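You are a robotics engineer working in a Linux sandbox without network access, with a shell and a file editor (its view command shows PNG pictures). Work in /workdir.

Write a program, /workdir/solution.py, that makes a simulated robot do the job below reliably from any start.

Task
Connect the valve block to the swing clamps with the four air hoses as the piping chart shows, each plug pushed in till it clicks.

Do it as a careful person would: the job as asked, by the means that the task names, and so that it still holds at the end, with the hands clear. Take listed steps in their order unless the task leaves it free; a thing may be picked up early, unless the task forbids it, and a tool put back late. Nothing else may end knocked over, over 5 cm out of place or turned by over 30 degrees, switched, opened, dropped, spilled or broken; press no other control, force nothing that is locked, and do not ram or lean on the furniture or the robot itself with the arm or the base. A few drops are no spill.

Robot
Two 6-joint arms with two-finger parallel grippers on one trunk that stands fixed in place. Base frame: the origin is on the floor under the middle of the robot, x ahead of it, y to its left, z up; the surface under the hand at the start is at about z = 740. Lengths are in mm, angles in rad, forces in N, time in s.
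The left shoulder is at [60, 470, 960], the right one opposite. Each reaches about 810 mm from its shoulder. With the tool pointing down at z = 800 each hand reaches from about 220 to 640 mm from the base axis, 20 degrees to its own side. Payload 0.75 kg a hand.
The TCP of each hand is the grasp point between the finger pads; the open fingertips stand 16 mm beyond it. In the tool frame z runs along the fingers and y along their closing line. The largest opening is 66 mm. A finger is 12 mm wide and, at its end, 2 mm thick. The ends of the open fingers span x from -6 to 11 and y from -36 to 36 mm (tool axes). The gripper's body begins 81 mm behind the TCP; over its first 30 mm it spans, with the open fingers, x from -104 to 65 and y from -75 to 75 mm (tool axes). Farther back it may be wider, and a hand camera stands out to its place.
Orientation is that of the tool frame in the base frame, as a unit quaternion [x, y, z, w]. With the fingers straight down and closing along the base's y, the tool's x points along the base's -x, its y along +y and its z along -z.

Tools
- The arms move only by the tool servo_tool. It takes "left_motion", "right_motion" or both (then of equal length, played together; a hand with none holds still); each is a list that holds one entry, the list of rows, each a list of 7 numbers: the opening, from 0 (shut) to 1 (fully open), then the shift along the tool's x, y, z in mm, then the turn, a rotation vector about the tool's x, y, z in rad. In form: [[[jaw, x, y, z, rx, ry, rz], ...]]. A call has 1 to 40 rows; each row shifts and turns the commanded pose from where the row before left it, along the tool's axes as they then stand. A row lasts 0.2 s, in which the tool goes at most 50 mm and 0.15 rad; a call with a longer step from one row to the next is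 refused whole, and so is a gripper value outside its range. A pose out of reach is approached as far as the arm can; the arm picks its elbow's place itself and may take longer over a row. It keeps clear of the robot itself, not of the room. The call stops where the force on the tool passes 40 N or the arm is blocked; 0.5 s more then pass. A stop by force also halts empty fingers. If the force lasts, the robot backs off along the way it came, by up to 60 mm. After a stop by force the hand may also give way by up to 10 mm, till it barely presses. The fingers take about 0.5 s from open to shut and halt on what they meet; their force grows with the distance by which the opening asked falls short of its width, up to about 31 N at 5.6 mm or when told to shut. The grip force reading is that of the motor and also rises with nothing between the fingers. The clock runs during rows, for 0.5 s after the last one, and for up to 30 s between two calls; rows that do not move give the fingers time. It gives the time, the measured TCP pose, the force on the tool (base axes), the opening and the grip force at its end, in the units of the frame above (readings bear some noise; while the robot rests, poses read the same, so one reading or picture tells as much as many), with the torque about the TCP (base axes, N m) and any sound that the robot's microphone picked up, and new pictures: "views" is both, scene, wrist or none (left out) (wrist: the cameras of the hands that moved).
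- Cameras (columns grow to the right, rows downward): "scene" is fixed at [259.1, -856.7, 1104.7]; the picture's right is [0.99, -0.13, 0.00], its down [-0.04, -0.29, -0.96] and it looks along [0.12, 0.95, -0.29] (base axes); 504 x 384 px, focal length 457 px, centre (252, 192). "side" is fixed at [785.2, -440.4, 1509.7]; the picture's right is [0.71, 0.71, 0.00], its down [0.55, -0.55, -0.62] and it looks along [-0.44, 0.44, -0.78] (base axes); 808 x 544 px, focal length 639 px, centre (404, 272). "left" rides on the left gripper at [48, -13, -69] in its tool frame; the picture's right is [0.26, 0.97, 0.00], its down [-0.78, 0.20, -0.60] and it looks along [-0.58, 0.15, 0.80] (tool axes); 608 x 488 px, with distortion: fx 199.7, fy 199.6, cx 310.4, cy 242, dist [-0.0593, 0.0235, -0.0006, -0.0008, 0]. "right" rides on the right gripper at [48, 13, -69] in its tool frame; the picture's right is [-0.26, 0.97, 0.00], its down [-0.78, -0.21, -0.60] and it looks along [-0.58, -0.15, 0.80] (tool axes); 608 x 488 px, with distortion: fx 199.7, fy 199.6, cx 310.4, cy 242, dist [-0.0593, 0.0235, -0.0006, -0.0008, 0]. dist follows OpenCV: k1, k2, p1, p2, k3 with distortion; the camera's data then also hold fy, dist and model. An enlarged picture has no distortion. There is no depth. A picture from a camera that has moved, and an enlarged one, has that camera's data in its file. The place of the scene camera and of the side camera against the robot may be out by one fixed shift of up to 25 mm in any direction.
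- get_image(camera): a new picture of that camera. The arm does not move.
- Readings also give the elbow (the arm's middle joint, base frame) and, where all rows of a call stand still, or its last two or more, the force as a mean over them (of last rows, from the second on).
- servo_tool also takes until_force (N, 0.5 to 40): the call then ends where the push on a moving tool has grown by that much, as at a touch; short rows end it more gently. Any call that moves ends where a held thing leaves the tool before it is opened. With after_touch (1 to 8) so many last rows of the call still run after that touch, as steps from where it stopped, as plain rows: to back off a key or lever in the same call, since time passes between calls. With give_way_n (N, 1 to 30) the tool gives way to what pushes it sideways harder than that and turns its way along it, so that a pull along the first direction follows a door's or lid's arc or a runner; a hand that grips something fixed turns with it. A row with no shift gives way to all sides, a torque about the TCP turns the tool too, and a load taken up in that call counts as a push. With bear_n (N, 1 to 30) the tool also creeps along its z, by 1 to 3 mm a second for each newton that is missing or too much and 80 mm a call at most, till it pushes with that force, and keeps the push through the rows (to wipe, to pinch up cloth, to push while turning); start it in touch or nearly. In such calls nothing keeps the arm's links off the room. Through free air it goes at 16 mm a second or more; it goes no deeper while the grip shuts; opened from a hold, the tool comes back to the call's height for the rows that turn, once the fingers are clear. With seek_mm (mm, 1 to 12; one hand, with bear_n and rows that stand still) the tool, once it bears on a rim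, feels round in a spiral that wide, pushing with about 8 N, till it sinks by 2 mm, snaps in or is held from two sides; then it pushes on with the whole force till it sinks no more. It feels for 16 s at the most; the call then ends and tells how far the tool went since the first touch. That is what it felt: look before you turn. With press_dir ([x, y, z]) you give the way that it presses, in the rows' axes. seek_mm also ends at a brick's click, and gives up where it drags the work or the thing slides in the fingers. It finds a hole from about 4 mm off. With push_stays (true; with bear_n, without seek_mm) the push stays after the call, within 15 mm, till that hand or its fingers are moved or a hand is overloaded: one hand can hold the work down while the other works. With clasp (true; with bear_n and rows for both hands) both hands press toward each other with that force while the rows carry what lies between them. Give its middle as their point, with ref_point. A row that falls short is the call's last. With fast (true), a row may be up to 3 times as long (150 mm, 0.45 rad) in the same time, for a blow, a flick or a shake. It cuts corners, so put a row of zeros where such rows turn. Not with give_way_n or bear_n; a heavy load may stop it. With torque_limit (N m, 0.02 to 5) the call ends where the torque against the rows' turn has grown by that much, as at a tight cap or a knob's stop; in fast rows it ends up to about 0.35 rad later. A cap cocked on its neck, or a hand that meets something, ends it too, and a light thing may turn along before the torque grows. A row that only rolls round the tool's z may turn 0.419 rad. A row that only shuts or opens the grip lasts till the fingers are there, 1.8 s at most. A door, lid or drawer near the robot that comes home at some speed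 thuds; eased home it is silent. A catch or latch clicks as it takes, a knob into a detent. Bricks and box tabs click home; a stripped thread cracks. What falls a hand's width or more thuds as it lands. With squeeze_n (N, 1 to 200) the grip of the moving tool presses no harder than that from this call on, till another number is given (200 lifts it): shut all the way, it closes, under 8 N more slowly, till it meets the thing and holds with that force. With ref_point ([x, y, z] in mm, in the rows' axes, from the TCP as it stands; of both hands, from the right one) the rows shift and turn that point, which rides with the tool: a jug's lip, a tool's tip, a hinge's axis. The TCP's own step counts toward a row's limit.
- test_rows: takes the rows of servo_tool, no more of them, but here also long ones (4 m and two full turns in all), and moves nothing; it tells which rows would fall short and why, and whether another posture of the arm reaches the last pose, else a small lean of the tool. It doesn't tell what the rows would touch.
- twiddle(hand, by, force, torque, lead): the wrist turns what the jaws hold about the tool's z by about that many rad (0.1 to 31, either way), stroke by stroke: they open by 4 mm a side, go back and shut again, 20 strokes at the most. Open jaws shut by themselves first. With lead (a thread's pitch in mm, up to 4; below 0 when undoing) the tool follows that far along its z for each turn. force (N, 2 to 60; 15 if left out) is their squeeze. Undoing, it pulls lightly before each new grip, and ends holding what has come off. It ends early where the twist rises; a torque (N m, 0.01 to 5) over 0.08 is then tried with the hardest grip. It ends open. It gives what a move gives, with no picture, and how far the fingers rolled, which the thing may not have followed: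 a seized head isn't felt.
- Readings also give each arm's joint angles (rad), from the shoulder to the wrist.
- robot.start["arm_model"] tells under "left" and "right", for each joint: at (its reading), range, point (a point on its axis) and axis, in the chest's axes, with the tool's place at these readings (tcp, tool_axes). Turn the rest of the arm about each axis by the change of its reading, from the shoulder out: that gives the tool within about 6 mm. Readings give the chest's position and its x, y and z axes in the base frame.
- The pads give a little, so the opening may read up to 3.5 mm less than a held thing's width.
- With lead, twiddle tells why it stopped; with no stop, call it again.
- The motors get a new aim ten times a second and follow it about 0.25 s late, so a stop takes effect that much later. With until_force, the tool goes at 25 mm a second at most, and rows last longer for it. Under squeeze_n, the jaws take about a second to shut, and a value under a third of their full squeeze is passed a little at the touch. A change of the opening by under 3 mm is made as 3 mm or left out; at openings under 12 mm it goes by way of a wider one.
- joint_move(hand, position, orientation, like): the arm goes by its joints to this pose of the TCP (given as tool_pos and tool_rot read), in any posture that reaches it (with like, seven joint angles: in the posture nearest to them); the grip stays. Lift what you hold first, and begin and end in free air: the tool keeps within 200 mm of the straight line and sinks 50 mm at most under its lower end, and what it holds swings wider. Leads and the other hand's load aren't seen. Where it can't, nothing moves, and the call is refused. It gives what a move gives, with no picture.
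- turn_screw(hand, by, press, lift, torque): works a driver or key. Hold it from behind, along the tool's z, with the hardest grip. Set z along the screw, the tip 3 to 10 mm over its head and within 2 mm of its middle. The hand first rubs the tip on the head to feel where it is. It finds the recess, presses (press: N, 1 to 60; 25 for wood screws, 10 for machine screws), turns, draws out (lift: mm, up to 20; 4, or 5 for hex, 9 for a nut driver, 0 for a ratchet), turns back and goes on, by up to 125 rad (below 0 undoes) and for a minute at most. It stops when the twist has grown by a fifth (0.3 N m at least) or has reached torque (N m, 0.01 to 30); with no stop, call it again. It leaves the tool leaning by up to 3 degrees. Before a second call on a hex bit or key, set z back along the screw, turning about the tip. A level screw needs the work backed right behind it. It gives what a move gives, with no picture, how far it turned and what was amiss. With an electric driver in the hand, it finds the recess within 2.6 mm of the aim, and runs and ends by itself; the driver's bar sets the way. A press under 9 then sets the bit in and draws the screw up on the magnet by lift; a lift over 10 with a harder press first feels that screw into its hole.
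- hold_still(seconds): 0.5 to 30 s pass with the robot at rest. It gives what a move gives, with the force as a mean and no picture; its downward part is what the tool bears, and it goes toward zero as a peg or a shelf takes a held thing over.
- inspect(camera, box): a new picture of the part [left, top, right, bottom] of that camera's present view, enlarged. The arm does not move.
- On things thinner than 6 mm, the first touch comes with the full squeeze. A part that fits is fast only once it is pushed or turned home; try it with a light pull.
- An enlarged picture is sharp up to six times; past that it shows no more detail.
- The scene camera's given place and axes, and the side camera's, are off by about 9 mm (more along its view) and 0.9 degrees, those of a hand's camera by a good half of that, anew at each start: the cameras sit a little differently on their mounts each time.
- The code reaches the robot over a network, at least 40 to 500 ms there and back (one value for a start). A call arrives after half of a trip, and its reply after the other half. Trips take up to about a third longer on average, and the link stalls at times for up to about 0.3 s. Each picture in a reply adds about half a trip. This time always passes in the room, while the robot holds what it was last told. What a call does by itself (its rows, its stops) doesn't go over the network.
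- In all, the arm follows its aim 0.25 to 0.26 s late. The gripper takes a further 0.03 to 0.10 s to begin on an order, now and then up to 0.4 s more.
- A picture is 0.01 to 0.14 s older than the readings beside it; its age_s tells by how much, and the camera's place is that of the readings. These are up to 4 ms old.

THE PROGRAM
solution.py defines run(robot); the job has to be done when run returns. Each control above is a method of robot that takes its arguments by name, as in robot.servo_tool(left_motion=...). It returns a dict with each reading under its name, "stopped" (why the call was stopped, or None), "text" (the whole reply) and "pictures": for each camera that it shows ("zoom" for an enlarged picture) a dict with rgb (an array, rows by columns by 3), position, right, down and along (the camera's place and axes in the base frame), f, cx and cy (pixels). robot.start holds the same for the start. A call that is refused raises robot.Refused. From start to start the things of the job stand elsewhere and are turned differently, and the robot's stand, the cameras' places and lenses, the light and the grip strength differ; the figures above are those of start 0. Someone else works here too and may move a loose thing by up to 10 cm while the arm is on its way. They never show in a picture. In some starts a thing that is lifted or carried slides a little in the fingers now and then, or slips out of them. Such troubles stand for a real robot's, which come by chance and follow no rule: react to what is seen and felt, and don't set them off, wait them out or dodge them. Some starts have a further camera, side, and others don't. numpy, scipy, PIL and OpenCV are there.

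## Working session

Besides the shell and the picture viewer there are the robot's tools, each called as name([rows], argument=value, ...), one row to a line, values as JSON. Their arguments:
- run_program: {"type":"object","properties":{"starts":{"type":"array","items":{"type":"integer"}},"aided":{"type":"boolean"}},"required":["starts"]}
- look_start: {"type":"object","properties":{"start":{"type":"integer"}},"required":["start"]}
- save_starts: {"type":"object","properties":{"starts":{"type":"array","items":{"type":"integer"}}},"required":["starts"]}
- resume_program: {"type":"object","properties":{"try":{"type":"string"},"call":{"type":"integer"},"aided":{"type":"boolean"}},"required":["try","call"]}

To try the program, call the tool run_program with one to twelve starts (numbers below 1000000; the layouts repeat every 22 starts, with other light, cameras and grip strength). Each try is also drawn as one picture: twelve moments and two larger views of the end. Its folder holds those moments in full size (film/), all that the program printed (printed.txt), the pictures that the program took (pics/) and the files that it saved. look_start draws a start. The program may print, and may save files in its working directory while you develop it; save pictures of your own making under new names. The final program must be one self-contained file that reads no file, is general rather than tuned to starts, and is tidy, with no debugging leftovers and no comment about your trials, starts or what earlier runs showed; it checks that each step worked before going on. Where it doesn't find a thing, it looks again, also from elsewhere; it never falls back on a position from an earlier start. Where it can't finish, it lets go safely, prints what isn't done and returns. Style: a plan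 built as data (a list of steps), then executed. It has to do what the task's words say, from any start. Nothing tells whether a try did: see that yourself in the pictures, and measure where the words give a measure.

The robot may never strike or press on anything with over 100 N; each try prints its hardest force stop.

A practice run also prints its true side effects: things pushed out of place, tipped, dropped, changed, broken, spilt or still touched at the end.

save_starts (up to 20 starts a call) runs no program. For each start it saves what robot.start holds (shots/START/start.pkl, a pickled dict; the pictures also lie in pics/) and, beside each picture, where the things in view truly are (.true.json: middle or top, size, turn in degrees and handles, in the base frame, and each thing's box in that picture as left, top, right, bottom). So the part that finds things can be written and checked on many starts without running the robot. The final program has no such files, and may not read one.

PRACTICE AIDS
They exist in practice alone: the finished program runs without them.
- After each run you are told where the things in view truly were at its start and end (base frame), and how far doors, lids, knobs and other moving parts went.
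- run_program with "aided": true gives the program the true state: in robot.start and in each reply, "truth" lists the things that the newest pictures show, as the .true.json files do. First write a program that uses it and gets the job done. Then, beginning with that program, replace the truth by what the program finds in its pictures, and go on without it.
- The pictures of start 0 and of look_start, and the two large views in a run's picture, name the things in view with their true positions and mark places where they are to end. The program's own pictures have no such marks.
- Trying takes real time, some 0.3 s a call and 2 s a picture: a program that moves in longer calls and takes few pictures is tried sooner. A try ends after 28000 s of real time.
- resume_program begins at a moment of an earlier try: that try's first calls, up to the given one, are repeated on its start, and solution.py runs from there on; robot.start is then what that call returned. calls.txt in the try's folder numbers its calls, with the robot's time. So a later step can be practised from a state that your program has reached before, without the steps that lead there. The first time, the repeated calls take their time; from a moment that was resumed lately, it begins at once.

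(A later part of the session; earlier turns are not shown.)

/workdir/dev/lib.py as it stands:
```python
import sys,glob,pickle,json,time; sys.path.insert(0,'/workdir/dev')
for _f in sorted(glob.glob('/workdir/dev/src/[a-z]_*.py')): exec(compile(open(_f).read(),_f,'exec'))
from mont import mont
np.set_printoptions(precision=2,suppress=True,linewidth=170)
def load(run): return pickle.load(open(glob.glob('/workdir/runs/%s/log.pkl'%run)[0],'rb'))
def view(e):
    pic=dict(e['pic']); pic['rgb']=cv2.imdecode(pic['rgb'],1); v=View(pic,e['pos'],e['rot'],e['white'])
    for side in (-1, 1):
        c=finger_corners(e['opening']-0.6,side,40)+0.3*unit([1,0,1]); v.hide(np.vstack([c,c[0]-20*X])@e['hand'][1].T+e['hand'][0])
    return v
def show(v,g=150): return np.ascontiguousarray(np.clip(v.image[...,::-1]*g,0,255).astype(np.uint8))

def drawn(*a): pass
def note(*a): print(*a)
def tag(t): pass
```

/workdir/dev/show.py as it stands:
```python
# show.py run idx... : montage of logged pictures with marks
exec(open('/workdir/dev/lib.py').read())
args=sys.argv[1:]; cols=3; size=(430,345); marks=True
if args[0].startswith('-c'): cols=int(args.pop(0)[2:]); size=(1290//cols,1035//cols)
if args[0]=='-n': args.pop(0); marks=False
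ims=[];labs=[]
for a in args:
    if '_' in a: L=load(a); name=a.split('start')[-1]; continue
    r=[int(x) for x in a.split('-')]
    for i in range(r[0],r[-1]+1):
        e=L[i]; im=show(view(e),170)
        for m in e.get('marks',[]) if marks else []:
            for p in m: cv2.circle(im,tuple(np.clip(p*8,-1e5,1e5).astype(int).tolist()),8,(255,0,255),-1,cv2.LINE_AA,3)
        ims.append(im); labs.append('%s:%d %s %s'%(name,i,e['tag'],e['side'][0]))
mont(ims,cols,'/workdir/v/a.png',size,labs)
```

```bash
cd /workdir; cat dev/src/f_job.py
```

```text
# ---------------------------------------------------------------- the job

# Stances to look from. Those for the ports are given for the left arm, from the middle of its four ports.
SEARCH_VIEWS = [(330, 180, 890, 10, 45, 0), (340, 0, 900, 0, 45, 0), (400, 150, 950, 10, 50, 0), (280, 250, 880, 10, 45, 0)]
PORT_VIEWS = [(-90, 30, 70, 0, 35, 0), (-120, -20, 80, 45, 35, -20), (-130, 70, 80, 30, 25, -20),
              (-200, 80, 170, 10, 55, -10), (-110, 40, 130, 20, 35, 15), (-130, 100, 80, -10, 40, -20)]
TABLE_VIEWS = [(-130, 100, 250, 0, 10, 0), (-90, 180, 185, 10, 20, 0), (-210, 20, 170, 10, 20, 0), (-220, 220, 150, 10, 5, 0)]
PLUG_VIEWS = [(-110, 30, 110, 0, 30, 0), (-70, 60, 120, 30, 15, 0), (-140, -10, 130, 20, 35, -10)]
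CHART_VIEWS = [(-130, 70, 165, 5, 70, 0), (-170, 70, 200, 0, 78, 0), (-110, 0, 220, 10, 75, 0), (-180, 150, 150, 0, 70, 0)]
PICK_OPENING, RELEASE_OPENING = 24.0, 26.0
SEATED, LATCHED = 1.6, 3.5  # the widest gap between port and plug: right home, and within the latch's play
ORDER = VALVE_PORTS[::-1] + CLAMP_PORTS
PATIENCE = 12  # a port is given up after so many setbacks


class Job:
    def __init__(self, robot):
        self.arms = [Arm(robot, "left"), Arm(robot, "right")]
        self.row, self.colours, self.parked = None, {}, set()
        self.setbacks = Counter()
        self.awkward = set()  # ports whose plug is to be moved by its hose first
        self.cleared = set()  # ports whose plug has been moved out of another's way
        self.started = set()  # ports whose plug is in, but not right home
        self.slack = set()  # ports whose plug has clicked, but was then drawn out by the latch's play
        self.checked = set()  # ports seen to be right since anything was last touched

    # ---- getting about

    def route_to(self, arm, goal):
        """Stances that lead to the goal, straight or by way of a higher place; None if there are none."""
        here = arm.stance
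        height = max(here[2], goal[2], 900)
        over = np.r_[(here[:2] + goal[:2]) / 2, height, 70 * arm.sign, 15, 0]
        rest = np.array([340, 250 * arm.sign, 980, 70 * arm.sign, 10, 0])
        up = shifted(here, (height - here[2]) * Z)
        for route in ([goal], [over, goal], [up, over, goal], [up, rest, goal]):
            clear = self.row is None or self.row.clearance(trace([here, *route])) > 0
            if clear and arm.can_follow(route):
                return route
        return None

    def visit(self, arm, stance):
        """Go to a stance, turned aside as far as the wrist needs. Tells whether that could be done."""
        for aside in (0, 15, 30, 45):
            goal = stance + [0, 0, 0, aside * arm.sign, 0, 0]
            route = arm.joint_room(goal[None]) > 0.03 and self.route_to(arm, goal)
            if route:
                arm.go(*route)
                return True
        return False

    def park(self, arm):
        if arm not in self.parked:
            if not self.visit(arm, np.array([330, 430 * arm.sign, 1000, 60 * arm.sign, 10, 0])):
                raise Setback(f"the {arm.side} arm finds no way back")
            self.parked.add(arm)

    def use(self, arm):
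        """Get the other arm out of the way."""
        self.park(self.arms[arm.sign > 0])
        self.parked.discard(arm)

    def tour(self, arm, views, side=None):
        """Take the hand to each of the views in turn, yielding at those that it reaches."""
        self.use(arm)
        middle = np.zeros(3) if self.row is None else self.row.point((-60 if (side or arm.sign) > 0 else -307) * Y)
        for view in views:
            if self.visit(arm, shifted(np.multiply(view, [1, arm.sign] * 3), middle)):
                yield middle

    def let_go(self, arm):
        """Open the fingers and draw the hand away; a plug that is held free is laid down first."""
        self.parked.discard(arm)
        depth = self.row.offset(arm.pos)[0]
        if arm.jaw == 0 and arm.opening > HOSE_WIDTHS[0] and depth < -42:
            for limit in (-110, -90, -70):
                back = shifted(arm.stance, min(0.0, limit - depth) * X)
                down = np.r_[back[:2], LYING + 2, back[3:]]
                if self.row.strain(arm, [back, down]) < np.inf:
                    arm.move(back, down, step=20, learn=0)
                    break
        if arm.jaw < PICK_OPENING:
            arm.grip(RELEASE_OPENING)
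        arm.move(shifted(arm.stance, 20 * Z - 8 * arm.rot[:, 2]), step=10)
        arm.move(shifted(arm.stance, max(0.0, TABLE + 125 - arm.pos[2]) * Z - 30 * X))

    def recover(self):
        for arm in self.arms:
            if arm not in self.parked and self.row is not None:
                self.let_go(arm)

    # ---- looking round

    def see_ports(self, arm, low, high, step):
        view = arm.look(lattice(*zip(low, high), [TABLE + PORT_HEIGHT]))
        return view, name_bores(find_bores(view, low, high, TABLE + PORT_HEIGHT, step))

    def measure_cameras(self):
        for arm in self.arms:
            self.parked.discard(arm)
            arm.go(np.array([350, 300 * arm.sign, 1000, 80 * arm.sign, 5, 0]))
        for arm in self.arms:
            views = [(340, y, 950, 10, 25, 0) for y in (260, 180, 100, 330)]
            if not any(arm.calibrate_camera() > 0.7 for _ in self.tour(arm, views)):
                raise Setback(f"the {arm.side} camera does not make out its fingers")

    def find_ports(self):
        """Find the row of ports, and from several views of it the errors of both arms' joints."""
        self.row = None
        for arm, view in itertools.product(self.arms[::-1], SEARCH_VIEWS):
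            for _ in self.tour(arm, [view]):
                named = self.see_ports(arm, (arm.pos[0] + 40, arm.pos[1] - 240), (arm.pos[0] + 290, arm.pos[1] + 240), 1.0)[1]
                if named:
                    self.row = PortRow(np.mean([bore - PORTS[name] * Y for name, bore in named.items()], 0))
            if self.row:
                break
        else:
            raise Setback("the ports are not in sight")
        sightings = []
        for arm in self.arms[::-1]:
            for middle in self.tour(arm, PORT_VIEWS):
                tag('ports') #DBG
                view, named = self.see_ports(arm, middle[:2] - [50, 130], middle[:2] + [50, 130], 0.5)
                note(arm.side, 'ports', ''.join(named), arm.stance) #DBG
                if named:
                    sightings.append((arm, arm.reading, list(named), unit(list(named.values()) - view.pos) @ arm.rot))
            if sum(sighting[0] is arm for sighting in sightings) < 2:
                raise Setback(f"the {arm.side} camera sees too little of the ports")
        self.row = adjust(self.arms, sightings, self.row.origin)
        note('row', self.row.origin, self.row.heading, [np.degrees(a.zero_error) for a in self.arms]) #DBG

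    def study_chart(self):
        for arm in self.arms[::-1]:
            for _ in self.tour(arm, CHART_VIEWS):
                tag('chart') #DBG
                view = arm.look(self.row.point(lattice([200], [-520, 140], [0, 260])))
                rows = read_chart(view, self.row.origin[0] + 70)
                note('chart', rows) #DBG
                if rows:
                    self.colours = {port: colour for valve, colour, clamp in rows for port in (valve, clamp)}
                    return
        raise Setback("the chart can't be read")

    def see_table(self, arm, middle, half):
        """A picture of the table round a point, and the same laid out flat."""
        view = arm.look(box_around(middle, [*half, 0]))
        for name in self.row.plugged:
            view.hide(box_around(self.row.port(name, 14), [22, 11, 11]))
        return view, TopView(view, middle, half)

    def anchor(self, port):
        """The port that the other end of this port's hose is in already, if any."""
        return next((name for name in self.row.plugged if self.colours[name] == self.colours[port]), None)

    def survey(self, ports):
        """Look for the loose plugs that belong in these ports. Gives them, and the pictures taken."""
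        side, plugs, tops = side_of(ports[0]), {}, []
        for arm in self.arms[::side]:
            if arm.jaw < FULL_OPENING:
                arm.grip(FULL_OPENING)
            for _ in self.tour(arm, TABLE_VIEWS):
                tag('over') #DBG
                tops.append(self.see_table(arm, np.array([self.row.origin[0] - 110, arm.pos[1], LYING]), (190, 230))[1])
                for plug, port in itertools.product(tops[-1].plugs(), ports):
                    far_end = not self.anchor(port) and side * (self.row.offset(plug.pos)[1] + 200) < 0
                    plug = plug._replace(score=plug.score * (0.5 if far_end else 1))
                    if plug.colour == self.colours[port] and plug.score > (plugs[port].score if port in plugs else 0.2):
                        plugs[port] = plug
                note('over', [(k, p.pos[:2], round(p.heading), round(p.score, 2)) for k, p in plugs.items()]) #DBG
                if all(port in plugs and plugs[port].score > 0.6 for port in ports):
                    return plugs, tops
            if any(plug.score > 0.6 for plug in plugs.values()):
                break
        return plugs, tops

    # ---- handling plugs and hoses

    def begin(self, transfers):
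        """Take an arm to the start of the first of these transfers that it can do; None if there is none."""
        for transfer in transfers[:12]:
            arm = transfer.arm
            self.use(arm)
            way = self.route_to(arm, holding(transfer.hold.pos, transfer.grasp, HOVERS[0]))
            if way and arm.can_follow([*way, holding(transfer.hold.pos, transfer.grasp), *transfer.route]):
                note({1: 'press', 4: 'stage'}.get(len(transfer.route), 'transfer'), arm.side, '%.1f' % transfer.cost, transfer.grasp, transfer.hold, transfer.route[-1]) #DBG
                if arm.jaw != PICK_OPENING:
                    arm.grip(PICK_OPENING)
                arm.go(*way)
                self.checked.clear()
                return transfer
        return None

    def close_on(self, arm, pos, grasp, widths, what):
        """Lower the fingers to the table round a plug or hose, and shut them on it."""
        goal = holding(pos, grasp)
        arm.move(holding(pos, grasp, 4), step=4, learn=0)
        if arm.pos[2] - goal[2] < 7:
            arm.move(goal, step=4, force=-3 * Z, learn=0)
        note('down', arm.stance - goal); tag('down'); arm.look(box_around(pos, 25)) #DBG
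        if arm.pos[2] - goal[2] > 2.5 + 0.2 * abs(grasp.roll) and what == "plug":
            arm.grip(PICK_OPENING + 12)
            arm.move(goal, step=4, force=-5 * Z, learn=0)
            note('spread', arm.stance - goal) #DBG
        if arm.pos[2] - goal[2] > 4:
            arm.move(shifted(goal, (arm.pos[2] - goal[2]) * Z), step=4, force=-Z, learn=0)
        arm.grip(0.0)
        note('width', arm.opening, arm.stance - goal) #DBG
        if not widths[0] < arm.opening < widths[1]:
            arm.grip(PICK_OPENING)
            raise Setback(f"the fingers did not close on the {what} alone")

    def pick_plug(self, arm, plug, grasp):
        """Home in on a plug and take it."""
        for above in HOVERS:
            arm.go(holding(plug.pos, grasp, above), step=max(above / 2, 8))
            tag('pick%d' % above) #DBG
            view, top = self.see_table(arm, plug.pos, [30 + above / 4] * 2)
            near = [other for other in top.plugs(1) if other.colour == plug.colour and norm(other.pos - plug.pos) < 10 + above / 4
                    and abs(wrapped(other.heading - plug.heading)) < 25]
            plug = near[0] if near and above == HOVERS[0] else plug
            axes = about(Z, np.radians(plug.heading))
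            fit = fit_outline(view, plug_outline, plug.pos + axes[:, 0] * HEX_LENGTH / 2, axes, [4, 4, 5, 0.15, 0.1, 0.15],
                              [16, 12, 8, 6, 4, 3, 3])
            note('pick', above, plug.pos, round(plug.heading), 'near', [round(p.score, 2) for p in near], 'fit', fit.pos - fit.rot[:, 0] * 12, round(heading_of(fit.rot[:, 0])), 'share %.2f' % fit.share, 'err', arm.stance - holding(plug.pos, grasp, above)); drawn(view, plug_outline, fit) #DBG
            if fit.share > (0.3 if near or above < HOVERS[0] else 0.5):
                plug = plug._replace(pos=fit.pos - fit.rot[:, 0] * HEX_LENGTH / 2, heading=heading_of(fit.rot[:, 0]))
            elif not near:
                raise Setback(f"the {plug.colour} plug is no longer where it was")
            grasp = grasp._replace(heading=grasp.heading + crossing(plug.heading, grasp.heading))
        self.close_on(arm, plug.pos, grasp, PLUG_WIDTHS, "plug")

    def pick_hose(self, arm, hold, grasp):
        """Home in on a hose and take it."""
        for above in HOVERS[:2]:
            arm.go(holding(hold.pos, grasp, above), step=above / 2)
            tag('hose%d' % above) #DBG
            near = [other for other in self.see_table(arm, hold.pos, (35, 35))[1].hose(hold.colour)
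                    if abs(crossing(other.heading, grasp.heading)) < 55 and norm(other.pos - hold.pos) < 18]
            note('hose', above, hold.pos, [(h.pos[:2], round(h.score, 2)) for h in near]) #DBG
            if not near:
                raise Setback(f"the {hold.colour} hose is no longer where it was")
            hold = max(near, key=lambda other: other.score - norm(other.pos - hold.pos) / 40)
        self.close_on(arm, hold.pos, grasp, HOSE_WIDTHS, "hose")

    def plan_drags(self, port, plug, tops):
        """The ways to move a plug. If it is out of sight, the last that is seen of its hose stands for it."""
        side, anchor = side_of(port), self.anchor(port)
        holds = [hold._replace(pos=hold.pos - 4 * Z) for top in tops for hold in top.hose(self.colours[port])
                 if self.row.from_edge(hold) > 0 and not (anchor and norm(hold.pos - self.row.port(anchor)) < 150)]
        if not (plug or holds):
            return []
        end = plug or max(holds, key=lambda hold: side * hold.pos[1])._replace(heading=90.0 * side)
        holds = sorted((hold for hold in holds if norm(hold.pos - end.pos) > 26), key=lambda hold: norm(hold.pos - end.pos))
        holds = [plug] * bool(plug and port not in self.awkward) + holds[:12] + holds[12:42:3]
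        note('holds', [(h.pos[:2], round(h.score, 2)) for h in holds]) #DBG
        return self.row.drags(self.arms, holds, end, self.row.places(self.arms, end, port, tops[0], anchor))

    def drag_out(self, port, plug, tops):
        """Bring a plug that is out of reach, or out of sight, to a better place."""
        transfer = self.begin(self.plan_drags(port, plug, tops))
        self.awkward.discard(port)
        if not transfer:
            raise Setback(f"the {self.colours[port]} hose can't be reached")
        arm = transfer.arm
        (self.pick_plug if transfer.hold is plug else self.pick_hose)(arm, transfer.hold, transfer.grasp)
        height = max(0.0, arm.pos[2] - holding(transfer.hold.pos, transfer.grasp)[2])
        arm.go(*shifted(np.array(transfer.route), height * Z), step=15)
        tag('dragged'); arm.look(box_around(arm.pos, 80)); note('dragged', arm.opening) #DBG
        arm.grip(PICK_OPENING)
        self.let_go(arm)

    def secure(self, ports):
        """Bring plugs in from the table's edge, before the hoses that are moved push them over it."""
        plugs, tops = self.survey(ports)
        for port, plug in plugs.items():
            if plug.score > 0.6 and self.row.from_edge(plug) < 40:
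                note('===== secure', port) #DBG
                self.drag_out(port, plug, tops)

    def connect(self, port, plug, tops, limit):
        """Take a plug to its port at a cost under the limit, or else to a better place. Tells whether it is in now."""
        if plug and self.setbacks[port] % 2 == 0 and any(top.hems_in(plug) for top in tops):
            note('hemmed') #DBG
            self.awkward.add(port)
        direct = plug and port not in self.awkward and self.row.transfers(self.arms, plug, port)
        transfer = direct and self.begin([option for option in direct if option.cost < limit])
        if not transfer:
            self.drag_out(port, plug, tops)
            return False
        arm = transfer.arm
        try:
            self.pick_plug(arm, plug, transfer.grasp)
            arm.go(*self.row.lifted(arm.stance), step=15)
        except Setback:
            if self.setbacks[port] % 2:
                self.awkward.add(port)
            raise
        arm.go(*transfer.route[3:-1], step=30)
        insertion = Insertion(arm, self.row, port, transfer.route[-1])
        insertion.enter()
        self.started.add(port)
        if insertion.push_by_hexagon():
            self.note_done(port)
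            note('DONE', port) #DBG
        self.let_go(arm)
        return True

    def press_home(self, port):
        """Finish a plug that sits in its port but isn't right home."""
        note('===== started', port) #DBG
        transfer = self.begin(self.row.pressings(self.arms, port)[self.setbacks[port] % 3:])
        if not transfer:
            raise Setback(f"port {port} can't be reached")
        insertion = Insertion(transfer.arm, self.row, port, transfer.route[-1], BOOT)
        if insertion.get_behind() and insertion.push([10, 18], [] if port in self.slack else [22, 25]):
            self.note_done(port)
            note('DONE', port) #DBG
        self.let_go(transfer.arm)
        if port in self.started:
            self.check([port])
        if port not in self.row.plugged:
            raise Setback(f"the plug is not home in port {port}")

    def note_done(self, port):
        self.started.discard(port)
        self.row.plugged.add(port)

    def choose(self, waiting, plugs, tops):
        """The port to connect next. A plug that its hose would cover is dragged out of the way first."""
        clear = {port: plug for port, plug in plugs.items() if plug.score > 0.45}
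        port = min(waiting, key=lambda name: (self.row.hindrance(name, clear) if name in clear else 2) + 0.1 * waiting.index(name))
        for name, plug in clear.items():
            if name != port and name not in self.cleared and self.row.cover(port, plug.pos) > 0.6:
                note('===== clear', name, 'for', port) #DBG
                self.cleared.add(name)
                self.drag_out(name, plug, tops)
                return None
        return port

    def bring(self, port, plug, tops):
        """Get a plug into its port, by way of better places on the table if need be."""
        note('=====', port, self.colours[port]) #DBG
        for limit in (9, 11, 14):
            if self.connect(port, plug, tops, limit + 4 * self.setbacks[port]):
                return
            plugs, tops = self.survey([port])
            plug = plugs.get(port)
        raise Setback(f"the {self.colours[port]} plug stays out of reach")

    def connect_one(self, ports):
        """Connect the one of these ports that it is best to do next."""
        waiting = [port for port in ORDER if port in ports and port not in self.row.plugged and self.setbacks[port] < PATIENCE]
        waiting = [port for port in waiting if self.setbacks[port] // 3 == min(self.setbacks[name] // 3 for name in waiting)]
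        port = next((port for port in waiting if port in self.started), None)
        try:
            while waiting and not port:
                plugs, tops = self.survey(waiting)
                port = self.choose(waiting, plugs, tops)
                if port:
                    self.bring(port, plugs.get(port), tops)
            if port in self.started:
                self.press_home(port)
        except Setback:
            self.setbacks[port] += 1
            raise

    def is_home(self, port, gaps):
        return bool(gaps) and np.median(gaps) <= (LATCHED if port in self.slack else SEATED)

    def see_gaps(self, ports):
        """For each of these ports on one side, sightings of how far the right plug stands out; inf if it is empty."""
        side, gaps = side_of(ports[0]), {port: [] for port in ports}
        for arm in self.arms[::side]:
            if arm.jaw < FULL_OPENING:
                arm.grip(FULL_OPENING)
            for middle in self.tour(arm, PLUG_VIEWS, side):
                tag('plugged') #DBG
                view = arm.look(box_around(middle - 20 * X, [45, 100, 0]))
                plugs = TopView(view, middle - 20 * X, (45, 100)).plugs(1)
                for port in ports:
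                    seat = self.row.port(port, HEX_LENGTH / 2 + 2)
                    plug = next((plug for plug in plugs if plug.colour == self.colours[port]
                                 and norm(plug.pos - seat) < 12 and abs(plug.heading) < 25), None)
                    if plug:
                        gaps[port].append(bare_nipple(view, find_plug(view, plug.pos + HEX_LENGTH / 2 * X, self.row.axes).pos))
                    elif find_port(view, self.row.port(port), self.row.axes):
                        gaps[port].append(np.inf)
                note('plugged', gaps) #DBG
                if all(self.is_home(port, gaps[port]) for port in ports):
                    return gaps
            if all(gaps.values()):
                break
        return gaps

    def check(self, ports):
        """See that each port holds the plug that the chart names, right home. One that doesn't is done again."""
        if self.checked.issuperset(ports):
            return
        for port, gaps in self.see_gaps(ports).items():
            if self.is_home(port, gaps):
                self.note_done(port)
                self.checked.add(port)
            elif gaps:
                note('SETBACK check a b', port) #DBG
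                gap = np.median(gaps)
                (self.slack.add if gap <= LATCHED and port in self.row.plugged else self.slack.discard)(port)
                (self.started.add if gap < np.inf else self.started.discard)(port)
                self.row.plugged.discard(port)

    def stand_clear(self):
        for arm in self.arms:
            self.park(arm)


Step = namedtuple("Step", "aim action vital", defaults=[False])
TRIES = 3


def carry_out(step, job):
    """Try a step until it works, letting go after each setback. Tells whether it worked."""
    for _ in range(TRIES):
        try:
            step.action()
            return True
        except Setback as setback:
            print(f"{step.aim}: {setback}")
            note('SETBACK', step.aim, setback) #DBG
            job.recover()
    return False


def run(robot):
    job = Job(robot)
    valve, clamp = (partial(job.connect_one, ports) for ports in (VALVE_PORTS, CLAMP_PORTS))
    review = [Step("check the clamps", partial(job.check, CLAMP_PORTS)),
              Step("check the valve block", partial(job.check, VALVE_PORTS))]
    repair = [Step("make good a valve port", valve)] * 2 + [Step("make good a clamp port", clamp)] * 2
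    plan = [Step("measure the cameras", job.measure_cameras, vital=True),
            Step("find the ports", job.find_ports, vital=True),
            Step("read the chart", job.study_chart, vital=True),
            Step("secure the hoses' far ends", partial(job.secure, CLAMP_PORTS)),
            *[Step("connect a valve port", valve)] * len(VALVE_PORTS),
            *[Step("connect a clamp port", clamp)] * len(CLAMP_PORTS),
            *review, *(repair + review) * 3]
    for step in plan:
        if not carry_out(step, job) and step.vital:
            break
    carry_out(Step("stand clear", job.stand_clear), job)
    missing = [port for port in PORTS if job.row is None or port not in job.row.plugged]
    print("Not connected: port " + ", ".join(missing) if missing else "All four hoses are connected.")
```

```bash
cd /workdir; ls runs | tail -16; python3 dev/sum.py 048 2>&1 | cut -c1-600 | head -120
```

```text
045_start21
046_start23
046_start24
046_start25
046_start26
046_start27
046_start42
047_start27
048_start36
048_start37
048_start38
048_start39
048_start40
048_start46
048_start49
048_start64
## 048_start36
   2 blue c66 p17 *l 4.7 h272 p20 r0 w14.4/0.1 r 0.2 h44 p30 r0 w14.4/1.2 in8.1 F18,0,-1,0,0 pull0.2 ok
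   4 green c133 p33 *l 26.4 h284 p20 r0 w14.4/0.5 *l 26.1 h284 p20 r0 w14.4/0.2 *l 4.1 h100 p20 r0 w14.4/1.2 -> c206 p51 port the green plug stays out of reach
   4 green c211 p52 *l 3.6 h56 p20 r0 w14.4/1.1 r 0.0 h32 p30 r0 w14.4/1.5 in5.3 F20,0,4,0,0 pull0.3 ok
   3 yellow c280 p68 *l 3.6 h276 p20 r0 w14.4/1.1 *l 2.4 h56 p20 r0 w14.4/0.8 r 0.1 h32 p30 r0 w14.4/1.1 in5.5 F20,0,4,0,0 pull-0.0 ok
   1 red c373 p90 l 5.0 h100 p25 r0 w14.4/0.9 in7.6 F20,0,-1,0,0 pull0.2 ok
   A blue c417 p100 r 0.6 h-84 p35 r0 w14.4/2.1 in4.6 | started A c455 p108 PRESS r 0.2 h-0 p30.0 r-10.0 w9.6 F22,0,4,0,0 pull0.1 ok
   B red c483 p113 r 2.5 h-56 p40 r0 w14.4/2.5 in5.2 !stopped in row 3 (right hand): the held thing left the to F20,0,0,0,-3 -> c519 p121 port the plug has slipped out of the fingers
   started B c522 p121 PRESS r 1.8 h-0 p25.0 r-10.0 w9.6 F22,0,4,0,0 pull0.0 ok
   clear C for D c550 p126 *r 6.0 h-28 p20 r0 w14.4/0.3 | D yellow c573 p132 r 0.7 h-36 p30 r0 w14.4/1.2 in7.4 F18,0,-1,0,0 pull0.2 ok
   plugged {'C': [8.5]}
   plugged {'C': [8.5, 8.75]}
   plugged {'C': [8.5, 8.75, 5.75]}
   C green c614 p142 r 0.7 h-60 p30 r0 w14.4/1.5 in3.1 in1.3 in12.1 | started C c667 p152 PRESS r 0.6 h-0 p30.0 r-20.0 w0.0 -> c692 p158 C
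    -> c692 p158 port the plug is not home in port C
   plugged {'C': [inf]}
   plugged {'C': [inf, 2.5]}
   plugged {'C': [inf, 2.5, inf]}
   started C c694 p158 PRESS r 0.6 h-0 p25.0 r-20.0 w0.0 -> c719 p164 C
    -> c719 p164 port the plug is not home in port C
   C green c724 p165 r 3.8 h0 p25 r-10 w14.1/2.1 in7.5 F18,0,-1,0,0 pull0.1 ok
   plugged {'A': [0.0], 'B': [0.25], 'C': [0.0], 'D': [-0.5]}
   plugged {'1': [0.25], '2': [-0.75], '3': [-0.5], '4': [0.0]}
## 048_start37
   2 blue c69 p18 l 8.8 h92 p25 r20 w12.5/6.6 in5.2 F20,0,-1,0,0 pull0.1 ok
   4 green c112 p28 *l 9.1 h260 p0 r14 w12.8/0.8 l 0.8 h88 p30 r0 w14.3/0.8 in8.5 F20,0,-1,0,0 pull0.0 ok
   3 yellow c177 p44 l 0.1 h96 p30 r0 w14.3/1.3 in7.6 F20,0,-1,0,0 pull0.1 ok
   1 red c219 p54 l 0.1 h68 p30 r0 w14.3/0.9 in5.3 F20,0,-1,0,0 pull0.2 ok
   A blue c268 p66 r 6.1 h-88 p30 r-20 w12.8/5.4 in5. F20,0,0,0,3 pull0.1 ok
   B red c313 p76 r 0.1 h-84 p30 r0 w14.3/0.7 in5. F20,0,-1,0,0 pull0.2 ok
   C green c355 p86 *r 16.7 h-78 p20 r0 w3.7/4.4 *r 18.4 h-84 p20 r0 w3.3/7.8 !stopped in row 3 (right hand): the held thing left the to -> c390 p94 port the right arm was stopped on its way
   C green c397 p95 r 0.0 h-60 p30 r0 !stopped in row 4 (right hand): the force on the tool pass w0.0/15. -> c414 p99 port the fingers did not close on the plug alone
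   C green c420 p100 *r 5.3 h-240 p20 r0 !stopped in row 1 (right hand): the force on the tool pass w9.7/4.1 -> c433 p103 port the fingers did not close on the hose alone
   D yellow c439 p104 r 0.2 h-52 p30 r0 w12.8/-0.4 in5.2 F20,0,4,0,0 pull0.1 ok
   plugged {'A': [0.0], 'B': [-0.25], 'C': [inf], 'D': [-0.25]}
   plugged {'A': [0.0], 'B': [-0.25, 0.75], 'C': [inf, inf], 'D': [-0.25, 0.25]}
   plugged {'A': [0.0, -0.25], 'B': [-0.25, 0.75, 0.0], 'C': [inf, inf, inf], 'D': [-0.25, 0.25, 0.0]}
    -> c488 p116 C
   plugged {'1': [0.25], '2': [-0.5], '3': [-0.25], '4': [0.25]}
   C green c499 p118 r 0.1 h-72 p30 r0 w14.3/2.3 in7.2 F20,0,-1,0,0 pull0.2 ok
   plugged {'A': [0.0], 'B': [0.0], 'C': [0.25], 'D': [-0.5]}
   plugged {'1': [0.25], '2': [-0.5], '3': [-0.25], '4': [0.5]}
## 048_start38
   secure A c61 p16 *r 6.3 h-96 p40 r0 w3.1/8.8 | 4 green c83 p21 *l 8.1 h264 p20 r14 w13.9/2.3 r 0.0 h32 p30 r0 w14.2/-0.7 in4.8 F20,0,0,0,3 pull-0.0 ok
   3 yellow c152 p37 *l 9.9 h260 p20 r14 w12.5/2.3 r 0.8 h36 p35 r0 w14.4/2.9 in4.8 F20,0,-1,0,0 pull0.2 ok
   2 blue c222 p53 *l 5.3 h276 p20 r0 w14.4/0.5 r 0.6 h44 p35 r0 w14.4/2.4 in4.9 F20,0,-1,0,0 pull0.2 ok
   1 red c292 p69 l 2.5 h68 p30 r0 w14.4/1.1 in8.3 F20,0,-1,0,0 pull0.1 ok
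   A blue c336 p79 r 1.7 h-60 p30 r-10 w12.5/6.3 in4.9 !stopped in row 3 (right hand): the held thing left the to F20,0,-1,0,0 -> c370 p87 port the plug has slipped out of the fingers
   started A c373 p87 PRESS r 0.2 h-1 p30.0 r-10.0 w9.6 F22,0,-1,0,0 pull0.2 ok
   B red c400 p92 r 1.5 h-28 p30 r0 w14.4/1.6 in4.9 F20,0,-1,0,0 pull0.0 ok
   C green c442 p102 r 1.0 h-80 p30 r0 w12.5/1.6 in4.6 F20,0,0,0,3 pull0.2 ok
   D yellow c486 p112 r 3.4 h-68 p20 r0 w14.4/1. in7.5 F18,0,-1,0,0 pull0.1 ok
   plugged {'A': [0.25], 'B': [1.0], 'C': [0.25], 'D': [0.0]}
   plugged {'1': [0.25], '2': [-0.5], '3': [-0.5], '4': [0.25]}
## 048_start39
   3 yellow c63 p16 l 1.3 h84 p30 r0 w14.3/1.8 in5.1 F20,0,4,0,0 pull0.1 ok
   1 red c106 p26 *l 14.5 h72 p0 r-14 w0.0/9.3 -> c119 p29 port the fingers did not close on the hose alone
   1 red c125 p30 *l 17.4 h78 p0 r-14 w0.0/9.9 -> c138 p33 port the fingers did not close on the hose alone
   4 green c144 p34 l 4.1 h84 p35 r0 w14.5/2.1 in5.2 F20,0,-1,0,0 pull0.1 ok
   1 red c186 p44 l 11.7 h84 p20 r-20 w12.6/5.5 in5. F20,0,-1,0,0 pull0.2 ok
   2 blue c229 p54 l 0.3 h92 p30 r0 w14.3/1.2 in8.1 F18,0,-1,0,0 pull-0.1 ok
   A blue c271 p64 r 0.0 h-92 p30 r0 w14.3/1.2 in5.4 F20,0,-1,0,0 pull0.3 ok
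   B red c313 p74 r 0.1 h-80 p30 r0 w14.3/2.7 in4.9 F20,0,-1,0,0 pull0.3 ok
   D yellow c357 p84 r 0.2 h-52 p30 r0 w14.3/1.7 in5. F20,0,4,0,0 pull0.3 ok
   C green c400 p94 r 0.3 h-60 p30 r0 w14.3/1.5 in5.3 F20,0,-1,0,0 pull0.2 ok
   plugged {'A': [0.25], 'B': [0.5], 'C': [0.5], 'D': [0.0]}
   plugged {'1': [0.5], '2': [0.0], '3': [-0.25], '4': [0.75]}
## 048_start40
   secure A c55 p14 *r 3.5 h-100 p40 r0 w14.4/2.5 | 4 green c81 p20 *l 5.4 h268 p20 r0 w14.4/0.4 r 0.1 h40 p30 r0 w14.4/0.4 in7.5 F20,0,0,0,3 pull0.2 ok
   3 yellow c152 p36 *l 5.5 h268 p20 r0 w14.4/-0.2 r 0.6 h48 p35 r0 w14.4/2. in7.8 F20,0,-1,0,0 pull0.2 ok
   1 red c220 p52 l 6.8 h72 p25 r-10 w14.1/2.5 in8.8 F20,0,0,0,3 pull0.6 ok
   2 blue c264 p62 r 2.9 h-188 p20 r0 w14.4/0.3 in8.5 F18,0,-1,0,0 pull0.2 ok
   A blue c313 p74 r 0.2 h-128 p30 r0 w14.4/1. in5.5 F20,0,0,0,3 pull0.2 ok
   clear B for C c357 p84 *r 8.5 h-68 p20 r0 w13.7/-1. | C green c380 p90 r 8.0 h-48 p25 r-20 w12.6/6.4 in5.3 | started C c416 p98 PRESS r 0.6 h-1 p25.0 r-20.0 w9.6 F18,0,-1,0,0 pull0.2 ok
   D yellow c442 p103 r 4.3 h-60 p20 r0 w14.4/0.2 in5.9 F18,0,-1,0,0 pull0.1 ok
   B red c483 p113 r 1.5 h-100 p30 r0 w14.4/0.8 in7.5 F18,0,-1,0,0 pull0.1 ok
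   plugged {'A': [-0.25], 'B': [0.25], 'C': [-0.5], 'D': [-0.5]}
   plugged {'1': [0.25], '2': [-0.25], '3': [0.0], '4': [0.25]}
## 048_start46
   2 blue c60 p15 *l 5.2 h100 p0 r0 w14.3/-1.2 l 1.3 h96 p30 r0 w14.3/1.7 in7.4 F20,0,-1,0,0 pull0.2 ok
   3 yellow c125 p31 l 6.9 h96 p30 r-10 w14.3/5.3 in7.7 F20,0,-1,0,0 pull0.1 ok
   4 green c170 p41 *l 4.1 h276 p20 r0 w14.3/0.1 *l 5.7 h56 p20 r0 w14.3/-0.2 r 0.8 h40 p35 r0 w14.3/0.6 in5.5 F20,0,-1,0,0 pull0.1 ok
   1 red c262 p63 l 0.5 h88 p30 r0 w14.3/1.3 in5.4 F20,0,4,0,0 pull0.1 ok
   A blue c307 p73 r 0.0 h-72 p30 r0 w14.3/0.5 in5.3 F20,0,-1,0,0 pull0.2 ok
   B red c349 p83 r 0.3 h-88 p30 r0 w14.7/2.6 in5.3 | started B c386 p91 PRESS r 0.1 h-0 p25.0 r0.0 w9.4 F22,0,-1,0,0 pull0.2 ok
   D yellow c422 p99 r 6.0 h-36 p35 r10 w13.6/2.9 in5.6 F20,0,0,0,3 pull0.2 ok
   C green c490 p116 *r 20.6 h-132 p20 r0 w3.8/8.7 !None pop *r 12.0 h-17 p20 r0 w3.5/6.8 !afresh False [ 32.6 -37.5   3.9  -4.4   2.5  -0.3] -> c530 p125 port the right arm was stopped on its way
    !afresh False [-28.4  27.2  -8.    3.5  -1.3   0.2] | C green c538 p126 r 0.2 h-20 p30 r0 -> c544 p127 port the green plug is no longer where it was
   C green c550 p128 -> c550 p128 port the green hose can't be reached
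   plugged {'A': [2.0], 'B': [-0.25], 'C': [inf], 'D': [0.5]}
   plugged {'A': [2.0, 3.0], 'B': [-0.25, 1.5], 'C': [inf, inf], 'D': [0.5, 1.25]}
   plugged {'A': [2.0, 3.0, 2.75], 'B': [-0.25, 1.5, 0.5], 'C': [inf, inf, inf], 'D': [0.5, 1.25, 0.75]}
    -> c561 p131 A
    -> c561 p131 C
   plugged {'1': [0.25], '2': [-0.5], '3': [-0.25], '4': [inf]}
   plugged {'1': [0.25, 0.75], '2': [-0.5, 1.0], '3': [-0.25, 1.25], '4': [inf, inf]}
   plugged {'1': [0.25, 0.75, 0.75], '2': [-0.5, 1.0, -0.25], '3': [-0.25, 1.25, 0.0], '4': [inf, inf, inf]}
    -> c572 p134 4
   4 green c575 p135 r 0.1 h-56 p30 r0 w14.3/-0.4 in7.3 F20,0,-1,0,0 pull0.2 ok
   plugged {'A': [0.0]}
   started A c615 p144 PRESS r 0.0 h-0 p25.0 r0.0 w9.4 | C green c660 p155 r 0.2 h-20 p30 r0 -> c668 p156 clamp port the green plug is no longer where it was
   C green c694 p163 *r 14.2 h-210 p20 r0 w3.8/9.3 r 0.2 h-4 p30 r0 w14.3/5.4 in7.6 F20,0,-1,0,0 pull0.2 ok
   plugged {'A': [-0.25], 'B': [0.0], 'C': [0.25], 'D': [0.25]}
   plugged {'1': [0.0], '2': [-0.5], '3': [-0.25], '4': [0.75]}
## 048_start49
   secure A c61 p16 *r 1.9 h-92 p20 r0 w14.4/1. | 2 blue c85 p22 l 0.4 h88 p30 r0 w14.4/1.1 in8.1 F18,0,-1,0,0 pull0.1 ok
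   3 yellow c126 p32 l 7.4 h76 p30 r-10 w13.8/2.6 in5.4 F20,0,-1,0,0 pull0.0 ok
   4 green c168 p42 l 7.3 h84 p30 r0 w14.4/0.9 in7.8 F20,0,-1,0,0 pull0.2 ok
   1 red c210 p52 l 0.1 h92 p30 r0 w14.4/1.7 in7.8 F18,0,-1,0,0 pull0.4 ok
   A blue c253 p62 r 0.0 h-72 p30 r0 w14.4/2.4 in5.4 F20,0,-1,0,0 pull0.1 ok
   B red c297 p72 r 0.1 h-56 p30 r0 w14.4/1.4 in5.4 F20,0,0,0,3 pull0.2 ok
   D yellow c341 p82 r 1.8 h-16 p35 r0 w14.4/2.5 in7.3 F20,0,-1,0,0 pull0.2 ok
   C green c383 p92 r 0.2 h-72 p30 r0 w14.4/2.3 in5. F20,0,0,0,3 pull0.2 ok
   plugged {'A': [-0.25], 'B': [0.0], 'C': [0.0], 'D': [-0.5]}
   plugged {'1': [0.25], '2': [-0.75], '3': [-0.25], '4': [0.5]}
## 048_start64
   2 blue c66 p17 *l 11.6 h143 p40 r0 w3.4/5.5 l 1.5 h152 p30 r10 w13.9/2.2 in5.2 F20,0,-1,0,0 pull0.0 ok
   4 green c137 p33 l 0.7 h112 p30 r0 w14.3/1.1 in5.5 F20,0,-1,0,0 pull0.2 ok
   3 yellow c179 p43 l 0.1 h100 p30 r0 w14.3/1.7 in7.9 F20,0,-1,0,0 pull0.2 ok
   1 red c221 p53 l 0.1 h92 p30 r0 w14.3/1. in5.5 F20,0,-1,0,0 pull0.2 ok
```

```bash
cd /workdir; cat dev/seg.sh; dev/seg.sh 048_start36 610 760 200 | grep -v ' steer' | head -120
```

```text
#!/bin/bash
awk -v a=$2 -v b=$3 '{split($2,c,"c"); n=c[2]+0; if (n>=a && n<=b) print}' /workdir/runs/$1/dbg.txt | sed 's/np\.[a-z0-9]*//g; s/  */ /g' | cut -c1-${4:-200}
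[980 c614 p142] over [('C', array([ 391.5, -427.3]), -60, 0.87)]
[980 c614 p142] ===== C green
[980 c616 p142] transfer right 0.7 Grasp(heading=-60, pitch=30, roll=0) Find(pos=array([ 391.5, -427.3, 747. ]), heading=-60, colour='green', score=0.87441313) [ 522. -365.2 780.9 -0.1 30. -20. ]
[987 c620 p143] pick 70.0 [ 391. -426.8 747. ] -52 near [1.0] fit [ 390.9 -427. 743.7] -56 share 0.85 err [ 0.9 -1.1 2.3 -0.1 0. -0.1]
[990 c622 p144] pick 28.0 [ 390.9 -427. 743.7] -56 near [1.0] fit [ 390.1 -426.5 744.3] -56 share 0.84 err [ 1.3 0.6 -1.8 -0.4 0.1 -0.2]
[992 c624 p145] pick 10.0 [ 390.1 -426.5 744.3] -56 near [0.99] fit [ 390.1 -426.6 744. ] -56 share 0.82 err [-0.3 0.8 0.8 0.3 -0. 0.2]
[996 c626 p145] down [ 0.2 -0.1 1.9 -0.1 0.2 0. ]
[998 c628 p146] width 14.4 [-0.4 -0.9 1.5 -0.2 0.1 -0.5]
[1004 c631 p147] held [14.4 -0.2 2.6] pitch 24.8 yaw -1.0 share 0.70 w 12.6 [-46.8 1.1 0.6]
[1004 c631 p147] bore [ 535.7 -364.8 781.6] [ 0.7 -1.1 -2.5] share 0.91
[1007 c633 p148] held [14.6 -0.2 2.7] pitch 23.3 yaw -0.4 share 0.67 w 12.6 [-22.7 -0.5 -0.3]
[1007 c633 p148] bore [ 535.2 -365.2 781.7] [-0.6 -0.3 0.1] share 0.85
[1009 c635 p149] held [14.9 -0.3 2.4] pitch 20.0 yaw -1.1 share 0.63 w 12.6 [-9.1 -0.2 1.8]
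[1009 c635 p149] bore [ 534.9 -365.3 781.1] [-0.3 -0.1 -0.6] share 0.90
[1012 c637 p150] held [14.6 -0.4 2.8] pitch 21.7 yaw -1.2 share 0.58 w 12.6 [-5.6 -0. -0.1]
[1012 c637 p150] bore [ 534.9 -365.5 781.6] [ 0. -0.2 0.5] share 0.83
[1020 c641 p150] in 5 [ 3.1 -0.7 -0.8]
[1026 c645 p151] held [12.3 -0.3 -0.4] pitch 23.1 yaw -2.6 share 0.51 w 12.6 [-8. 1. 1.1]
[1026 c645 p151] bore [ 535.1 -365.5 781.7] [ 0.2 -0.1 0.2] share 0.81
[1035 c649 p151] in 5 [ 1.3 -0.3 -2.2]
[1039 c652 p152] held [14.4 -0.5 0.2] pitch 23.8 yaw -3.6 share 0.50 w 12.6 [-2.2 -0.4 0.5]
[1039 c652 p152] bore [ 535.3 -365.4 781.8] [0.1 0.2 0.1] share 0.85
[1047 c656 p152] in 5 [12.1 1.8 7.2]
[1050 c658 p152] push (18, 0, -1, 0, 0)
[1052 c659 p152] push (20, 0, -1, 0, 0)
[1053 c660 p152] push (20, 0, 4, 0, 0)
[1055 c661 p152] push (20, 0, 0, 0, 3)
[1057 c662 p152] push (20, 0, 0, 0, -3)
[1058 c663 p152] push (20, 0, 6, 0, 0)
[1065 c667 p152] ===== started C
[1065 c669 p152] press right 0.6 Grasp(heading=-0.09088153019204542, pitch=30.0, roll=-20.0) Find(pos=array([ 502.5, -363.6, 785.2]), heading=-0.09088153019204542, colour=None, score=1.0) [ 522. -365.
[1072 c673 p153] behind [-3.2 2.9 4. ] share 0.88
[1074 c675 p154] behind [-0.2 -0. 0.5] share 0.88
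[1076 c677 p155] behind [0. 0.1 0.8] share 0.88
[1081 c679 p155] width 0.0
[1089 c686 p156] plugged {'C': [8.5]}
[1093 c689 p157] plugged {'C': [8.5, 8.75]}
[1096 c692 p158] plugged {'C': [8.5, 8.75, 5.75]}
[1096 c692 p158] SETBACK check a b C
[1096 c692 p158] SETBACK connect a clamp port the plug is not home in port C
[1100 c694 p158] ===== started C
[1100 c696 p158] press right 0.6 Grasp(heading=-0.09088153019204542, pitch=25.0, roll=-20.0) Find(pos=array([ 502.5, -363.6, 785.2]), heading=-0.09088153019204542, colour=None, score=1.0) [ 522. -365.
[1108 c700 p159] behind [-3.2 2.6 4.2] share 0.90
[1110 c702 p160] behind [0. 0. 0.4] share 0.91
[1112 c704 p161] behind [0.9 0.8 1.8] share 0.86
[1116 c706 p161] width 0.0
[1125 c713 p162] plugged {'C': [inf]}
[1128 c716 p163] plugged {'C': [inf, 2.5]}
[1132 c719 p164] plugged {'C': [inf, 2.5, inf]}
[1132 c719 p164] SETBACK check a b C
[1132 c719 p164] SETBACK connect a clamp port the plug is not home in port C
[1138 c724 p165] over [('C', array([ 519.5, -355.2]), 0, 1.0)]
[1138 c724 p165] ===== C green
[1138 c726 p165] transfer right 3.8 Grasp(heading=0, pitch=25, roll=-10) Find(pos=array([ 519.5, -355.2, 747. ]), heading=0, colour='green', score=1.0) [ 522. -365.2 780.9 -0.1 25. -20. ]
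[1145 c730 p166] pick 70.0 [ 515. -355.7 747. ] 0 near [0.99] fit [ 515.5 -355.6 744.9] 0 share 0.83 err [ 5.8 -0.4 -0.2 -0.1 -0.1 0.1]
[1148 c732 p167] pick 28.0 [ 515.5 -355.6 744.9] 0 near [0.99] fit [ 515.3 -356. 744.9] 0 share 0.84 err [ 0.9 0.5 3. -0.2 0.2 -0. ]
[1151 c734 p168] pick 10.0 [ 515.3 -356. 744.9] 0 near [1.0] fit [ 515.1 -355.9 745. ] 0 share 0.89 err [ 0.9 0.1 0.7 0.3 0. -0. ]
[1154 c736 p168] down [ 0.7 0.6 2.8 -0.2 0.3 0. ]
[1157 c738 p169] width 14.1 [ 2. 2.6 2.1 -0.2 0.3 0.4]
[1161 c741 p170] held [13.8 0. 3.9] pitch 24.9 yaw -0.1 share 0.93 w 14.1 [-47.4 -2.2 -4.4]
[1161 c741 p170] bore [ 535.7 -365.2 781.9] [ 0.7 -1.5 -2.3] share 0.88
[1164 c743 p171] held [13.7 -0. 3.9] pitch 24.8 yaw -0.1 share 0.94 w 14.1 [-23.8 1.7 -1.5]
[1164 c743 p171] bore [ 535.3 -364.9 781.8] [-0.5 0.3 -0.1] share 0.86
[1166 c745 p172] held [13.8 0.1 3.8] pitch 24.8 yaw -0.0 share 0.93 w 14.1 [-7.4 -0.6 1. ]
[1166 c745 p172] bore [ 535.1 -365.4 781.3] [-0.1 -0.6 -0.5] share 0.89
[1169 c747 p173] held [13.8 -0. 3.9] pitch 24.9 yaw -0.1 share 0.91 w 14.1 [-5.5 0.2 -0.2]
[1169 c747 p173] bore [ 535.2 -365.5 781.1] [ 0.1 -0.1 -0.2] share 0.88
[1177 c751 p173] in 5 [7.5 0.1 1.1]
[1180 c753 p173] !! None snap
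[1180 c753 p173] push (18, 0, -1, 0, 0)
[1187 c757 p173] pull 0.1
[1187 c758 p174] DONE C
```

```bash
cd /workdir; python3 dev/show.py -c4 048_start36 146-158 162-164 && echo ok
```

```text
ok
```

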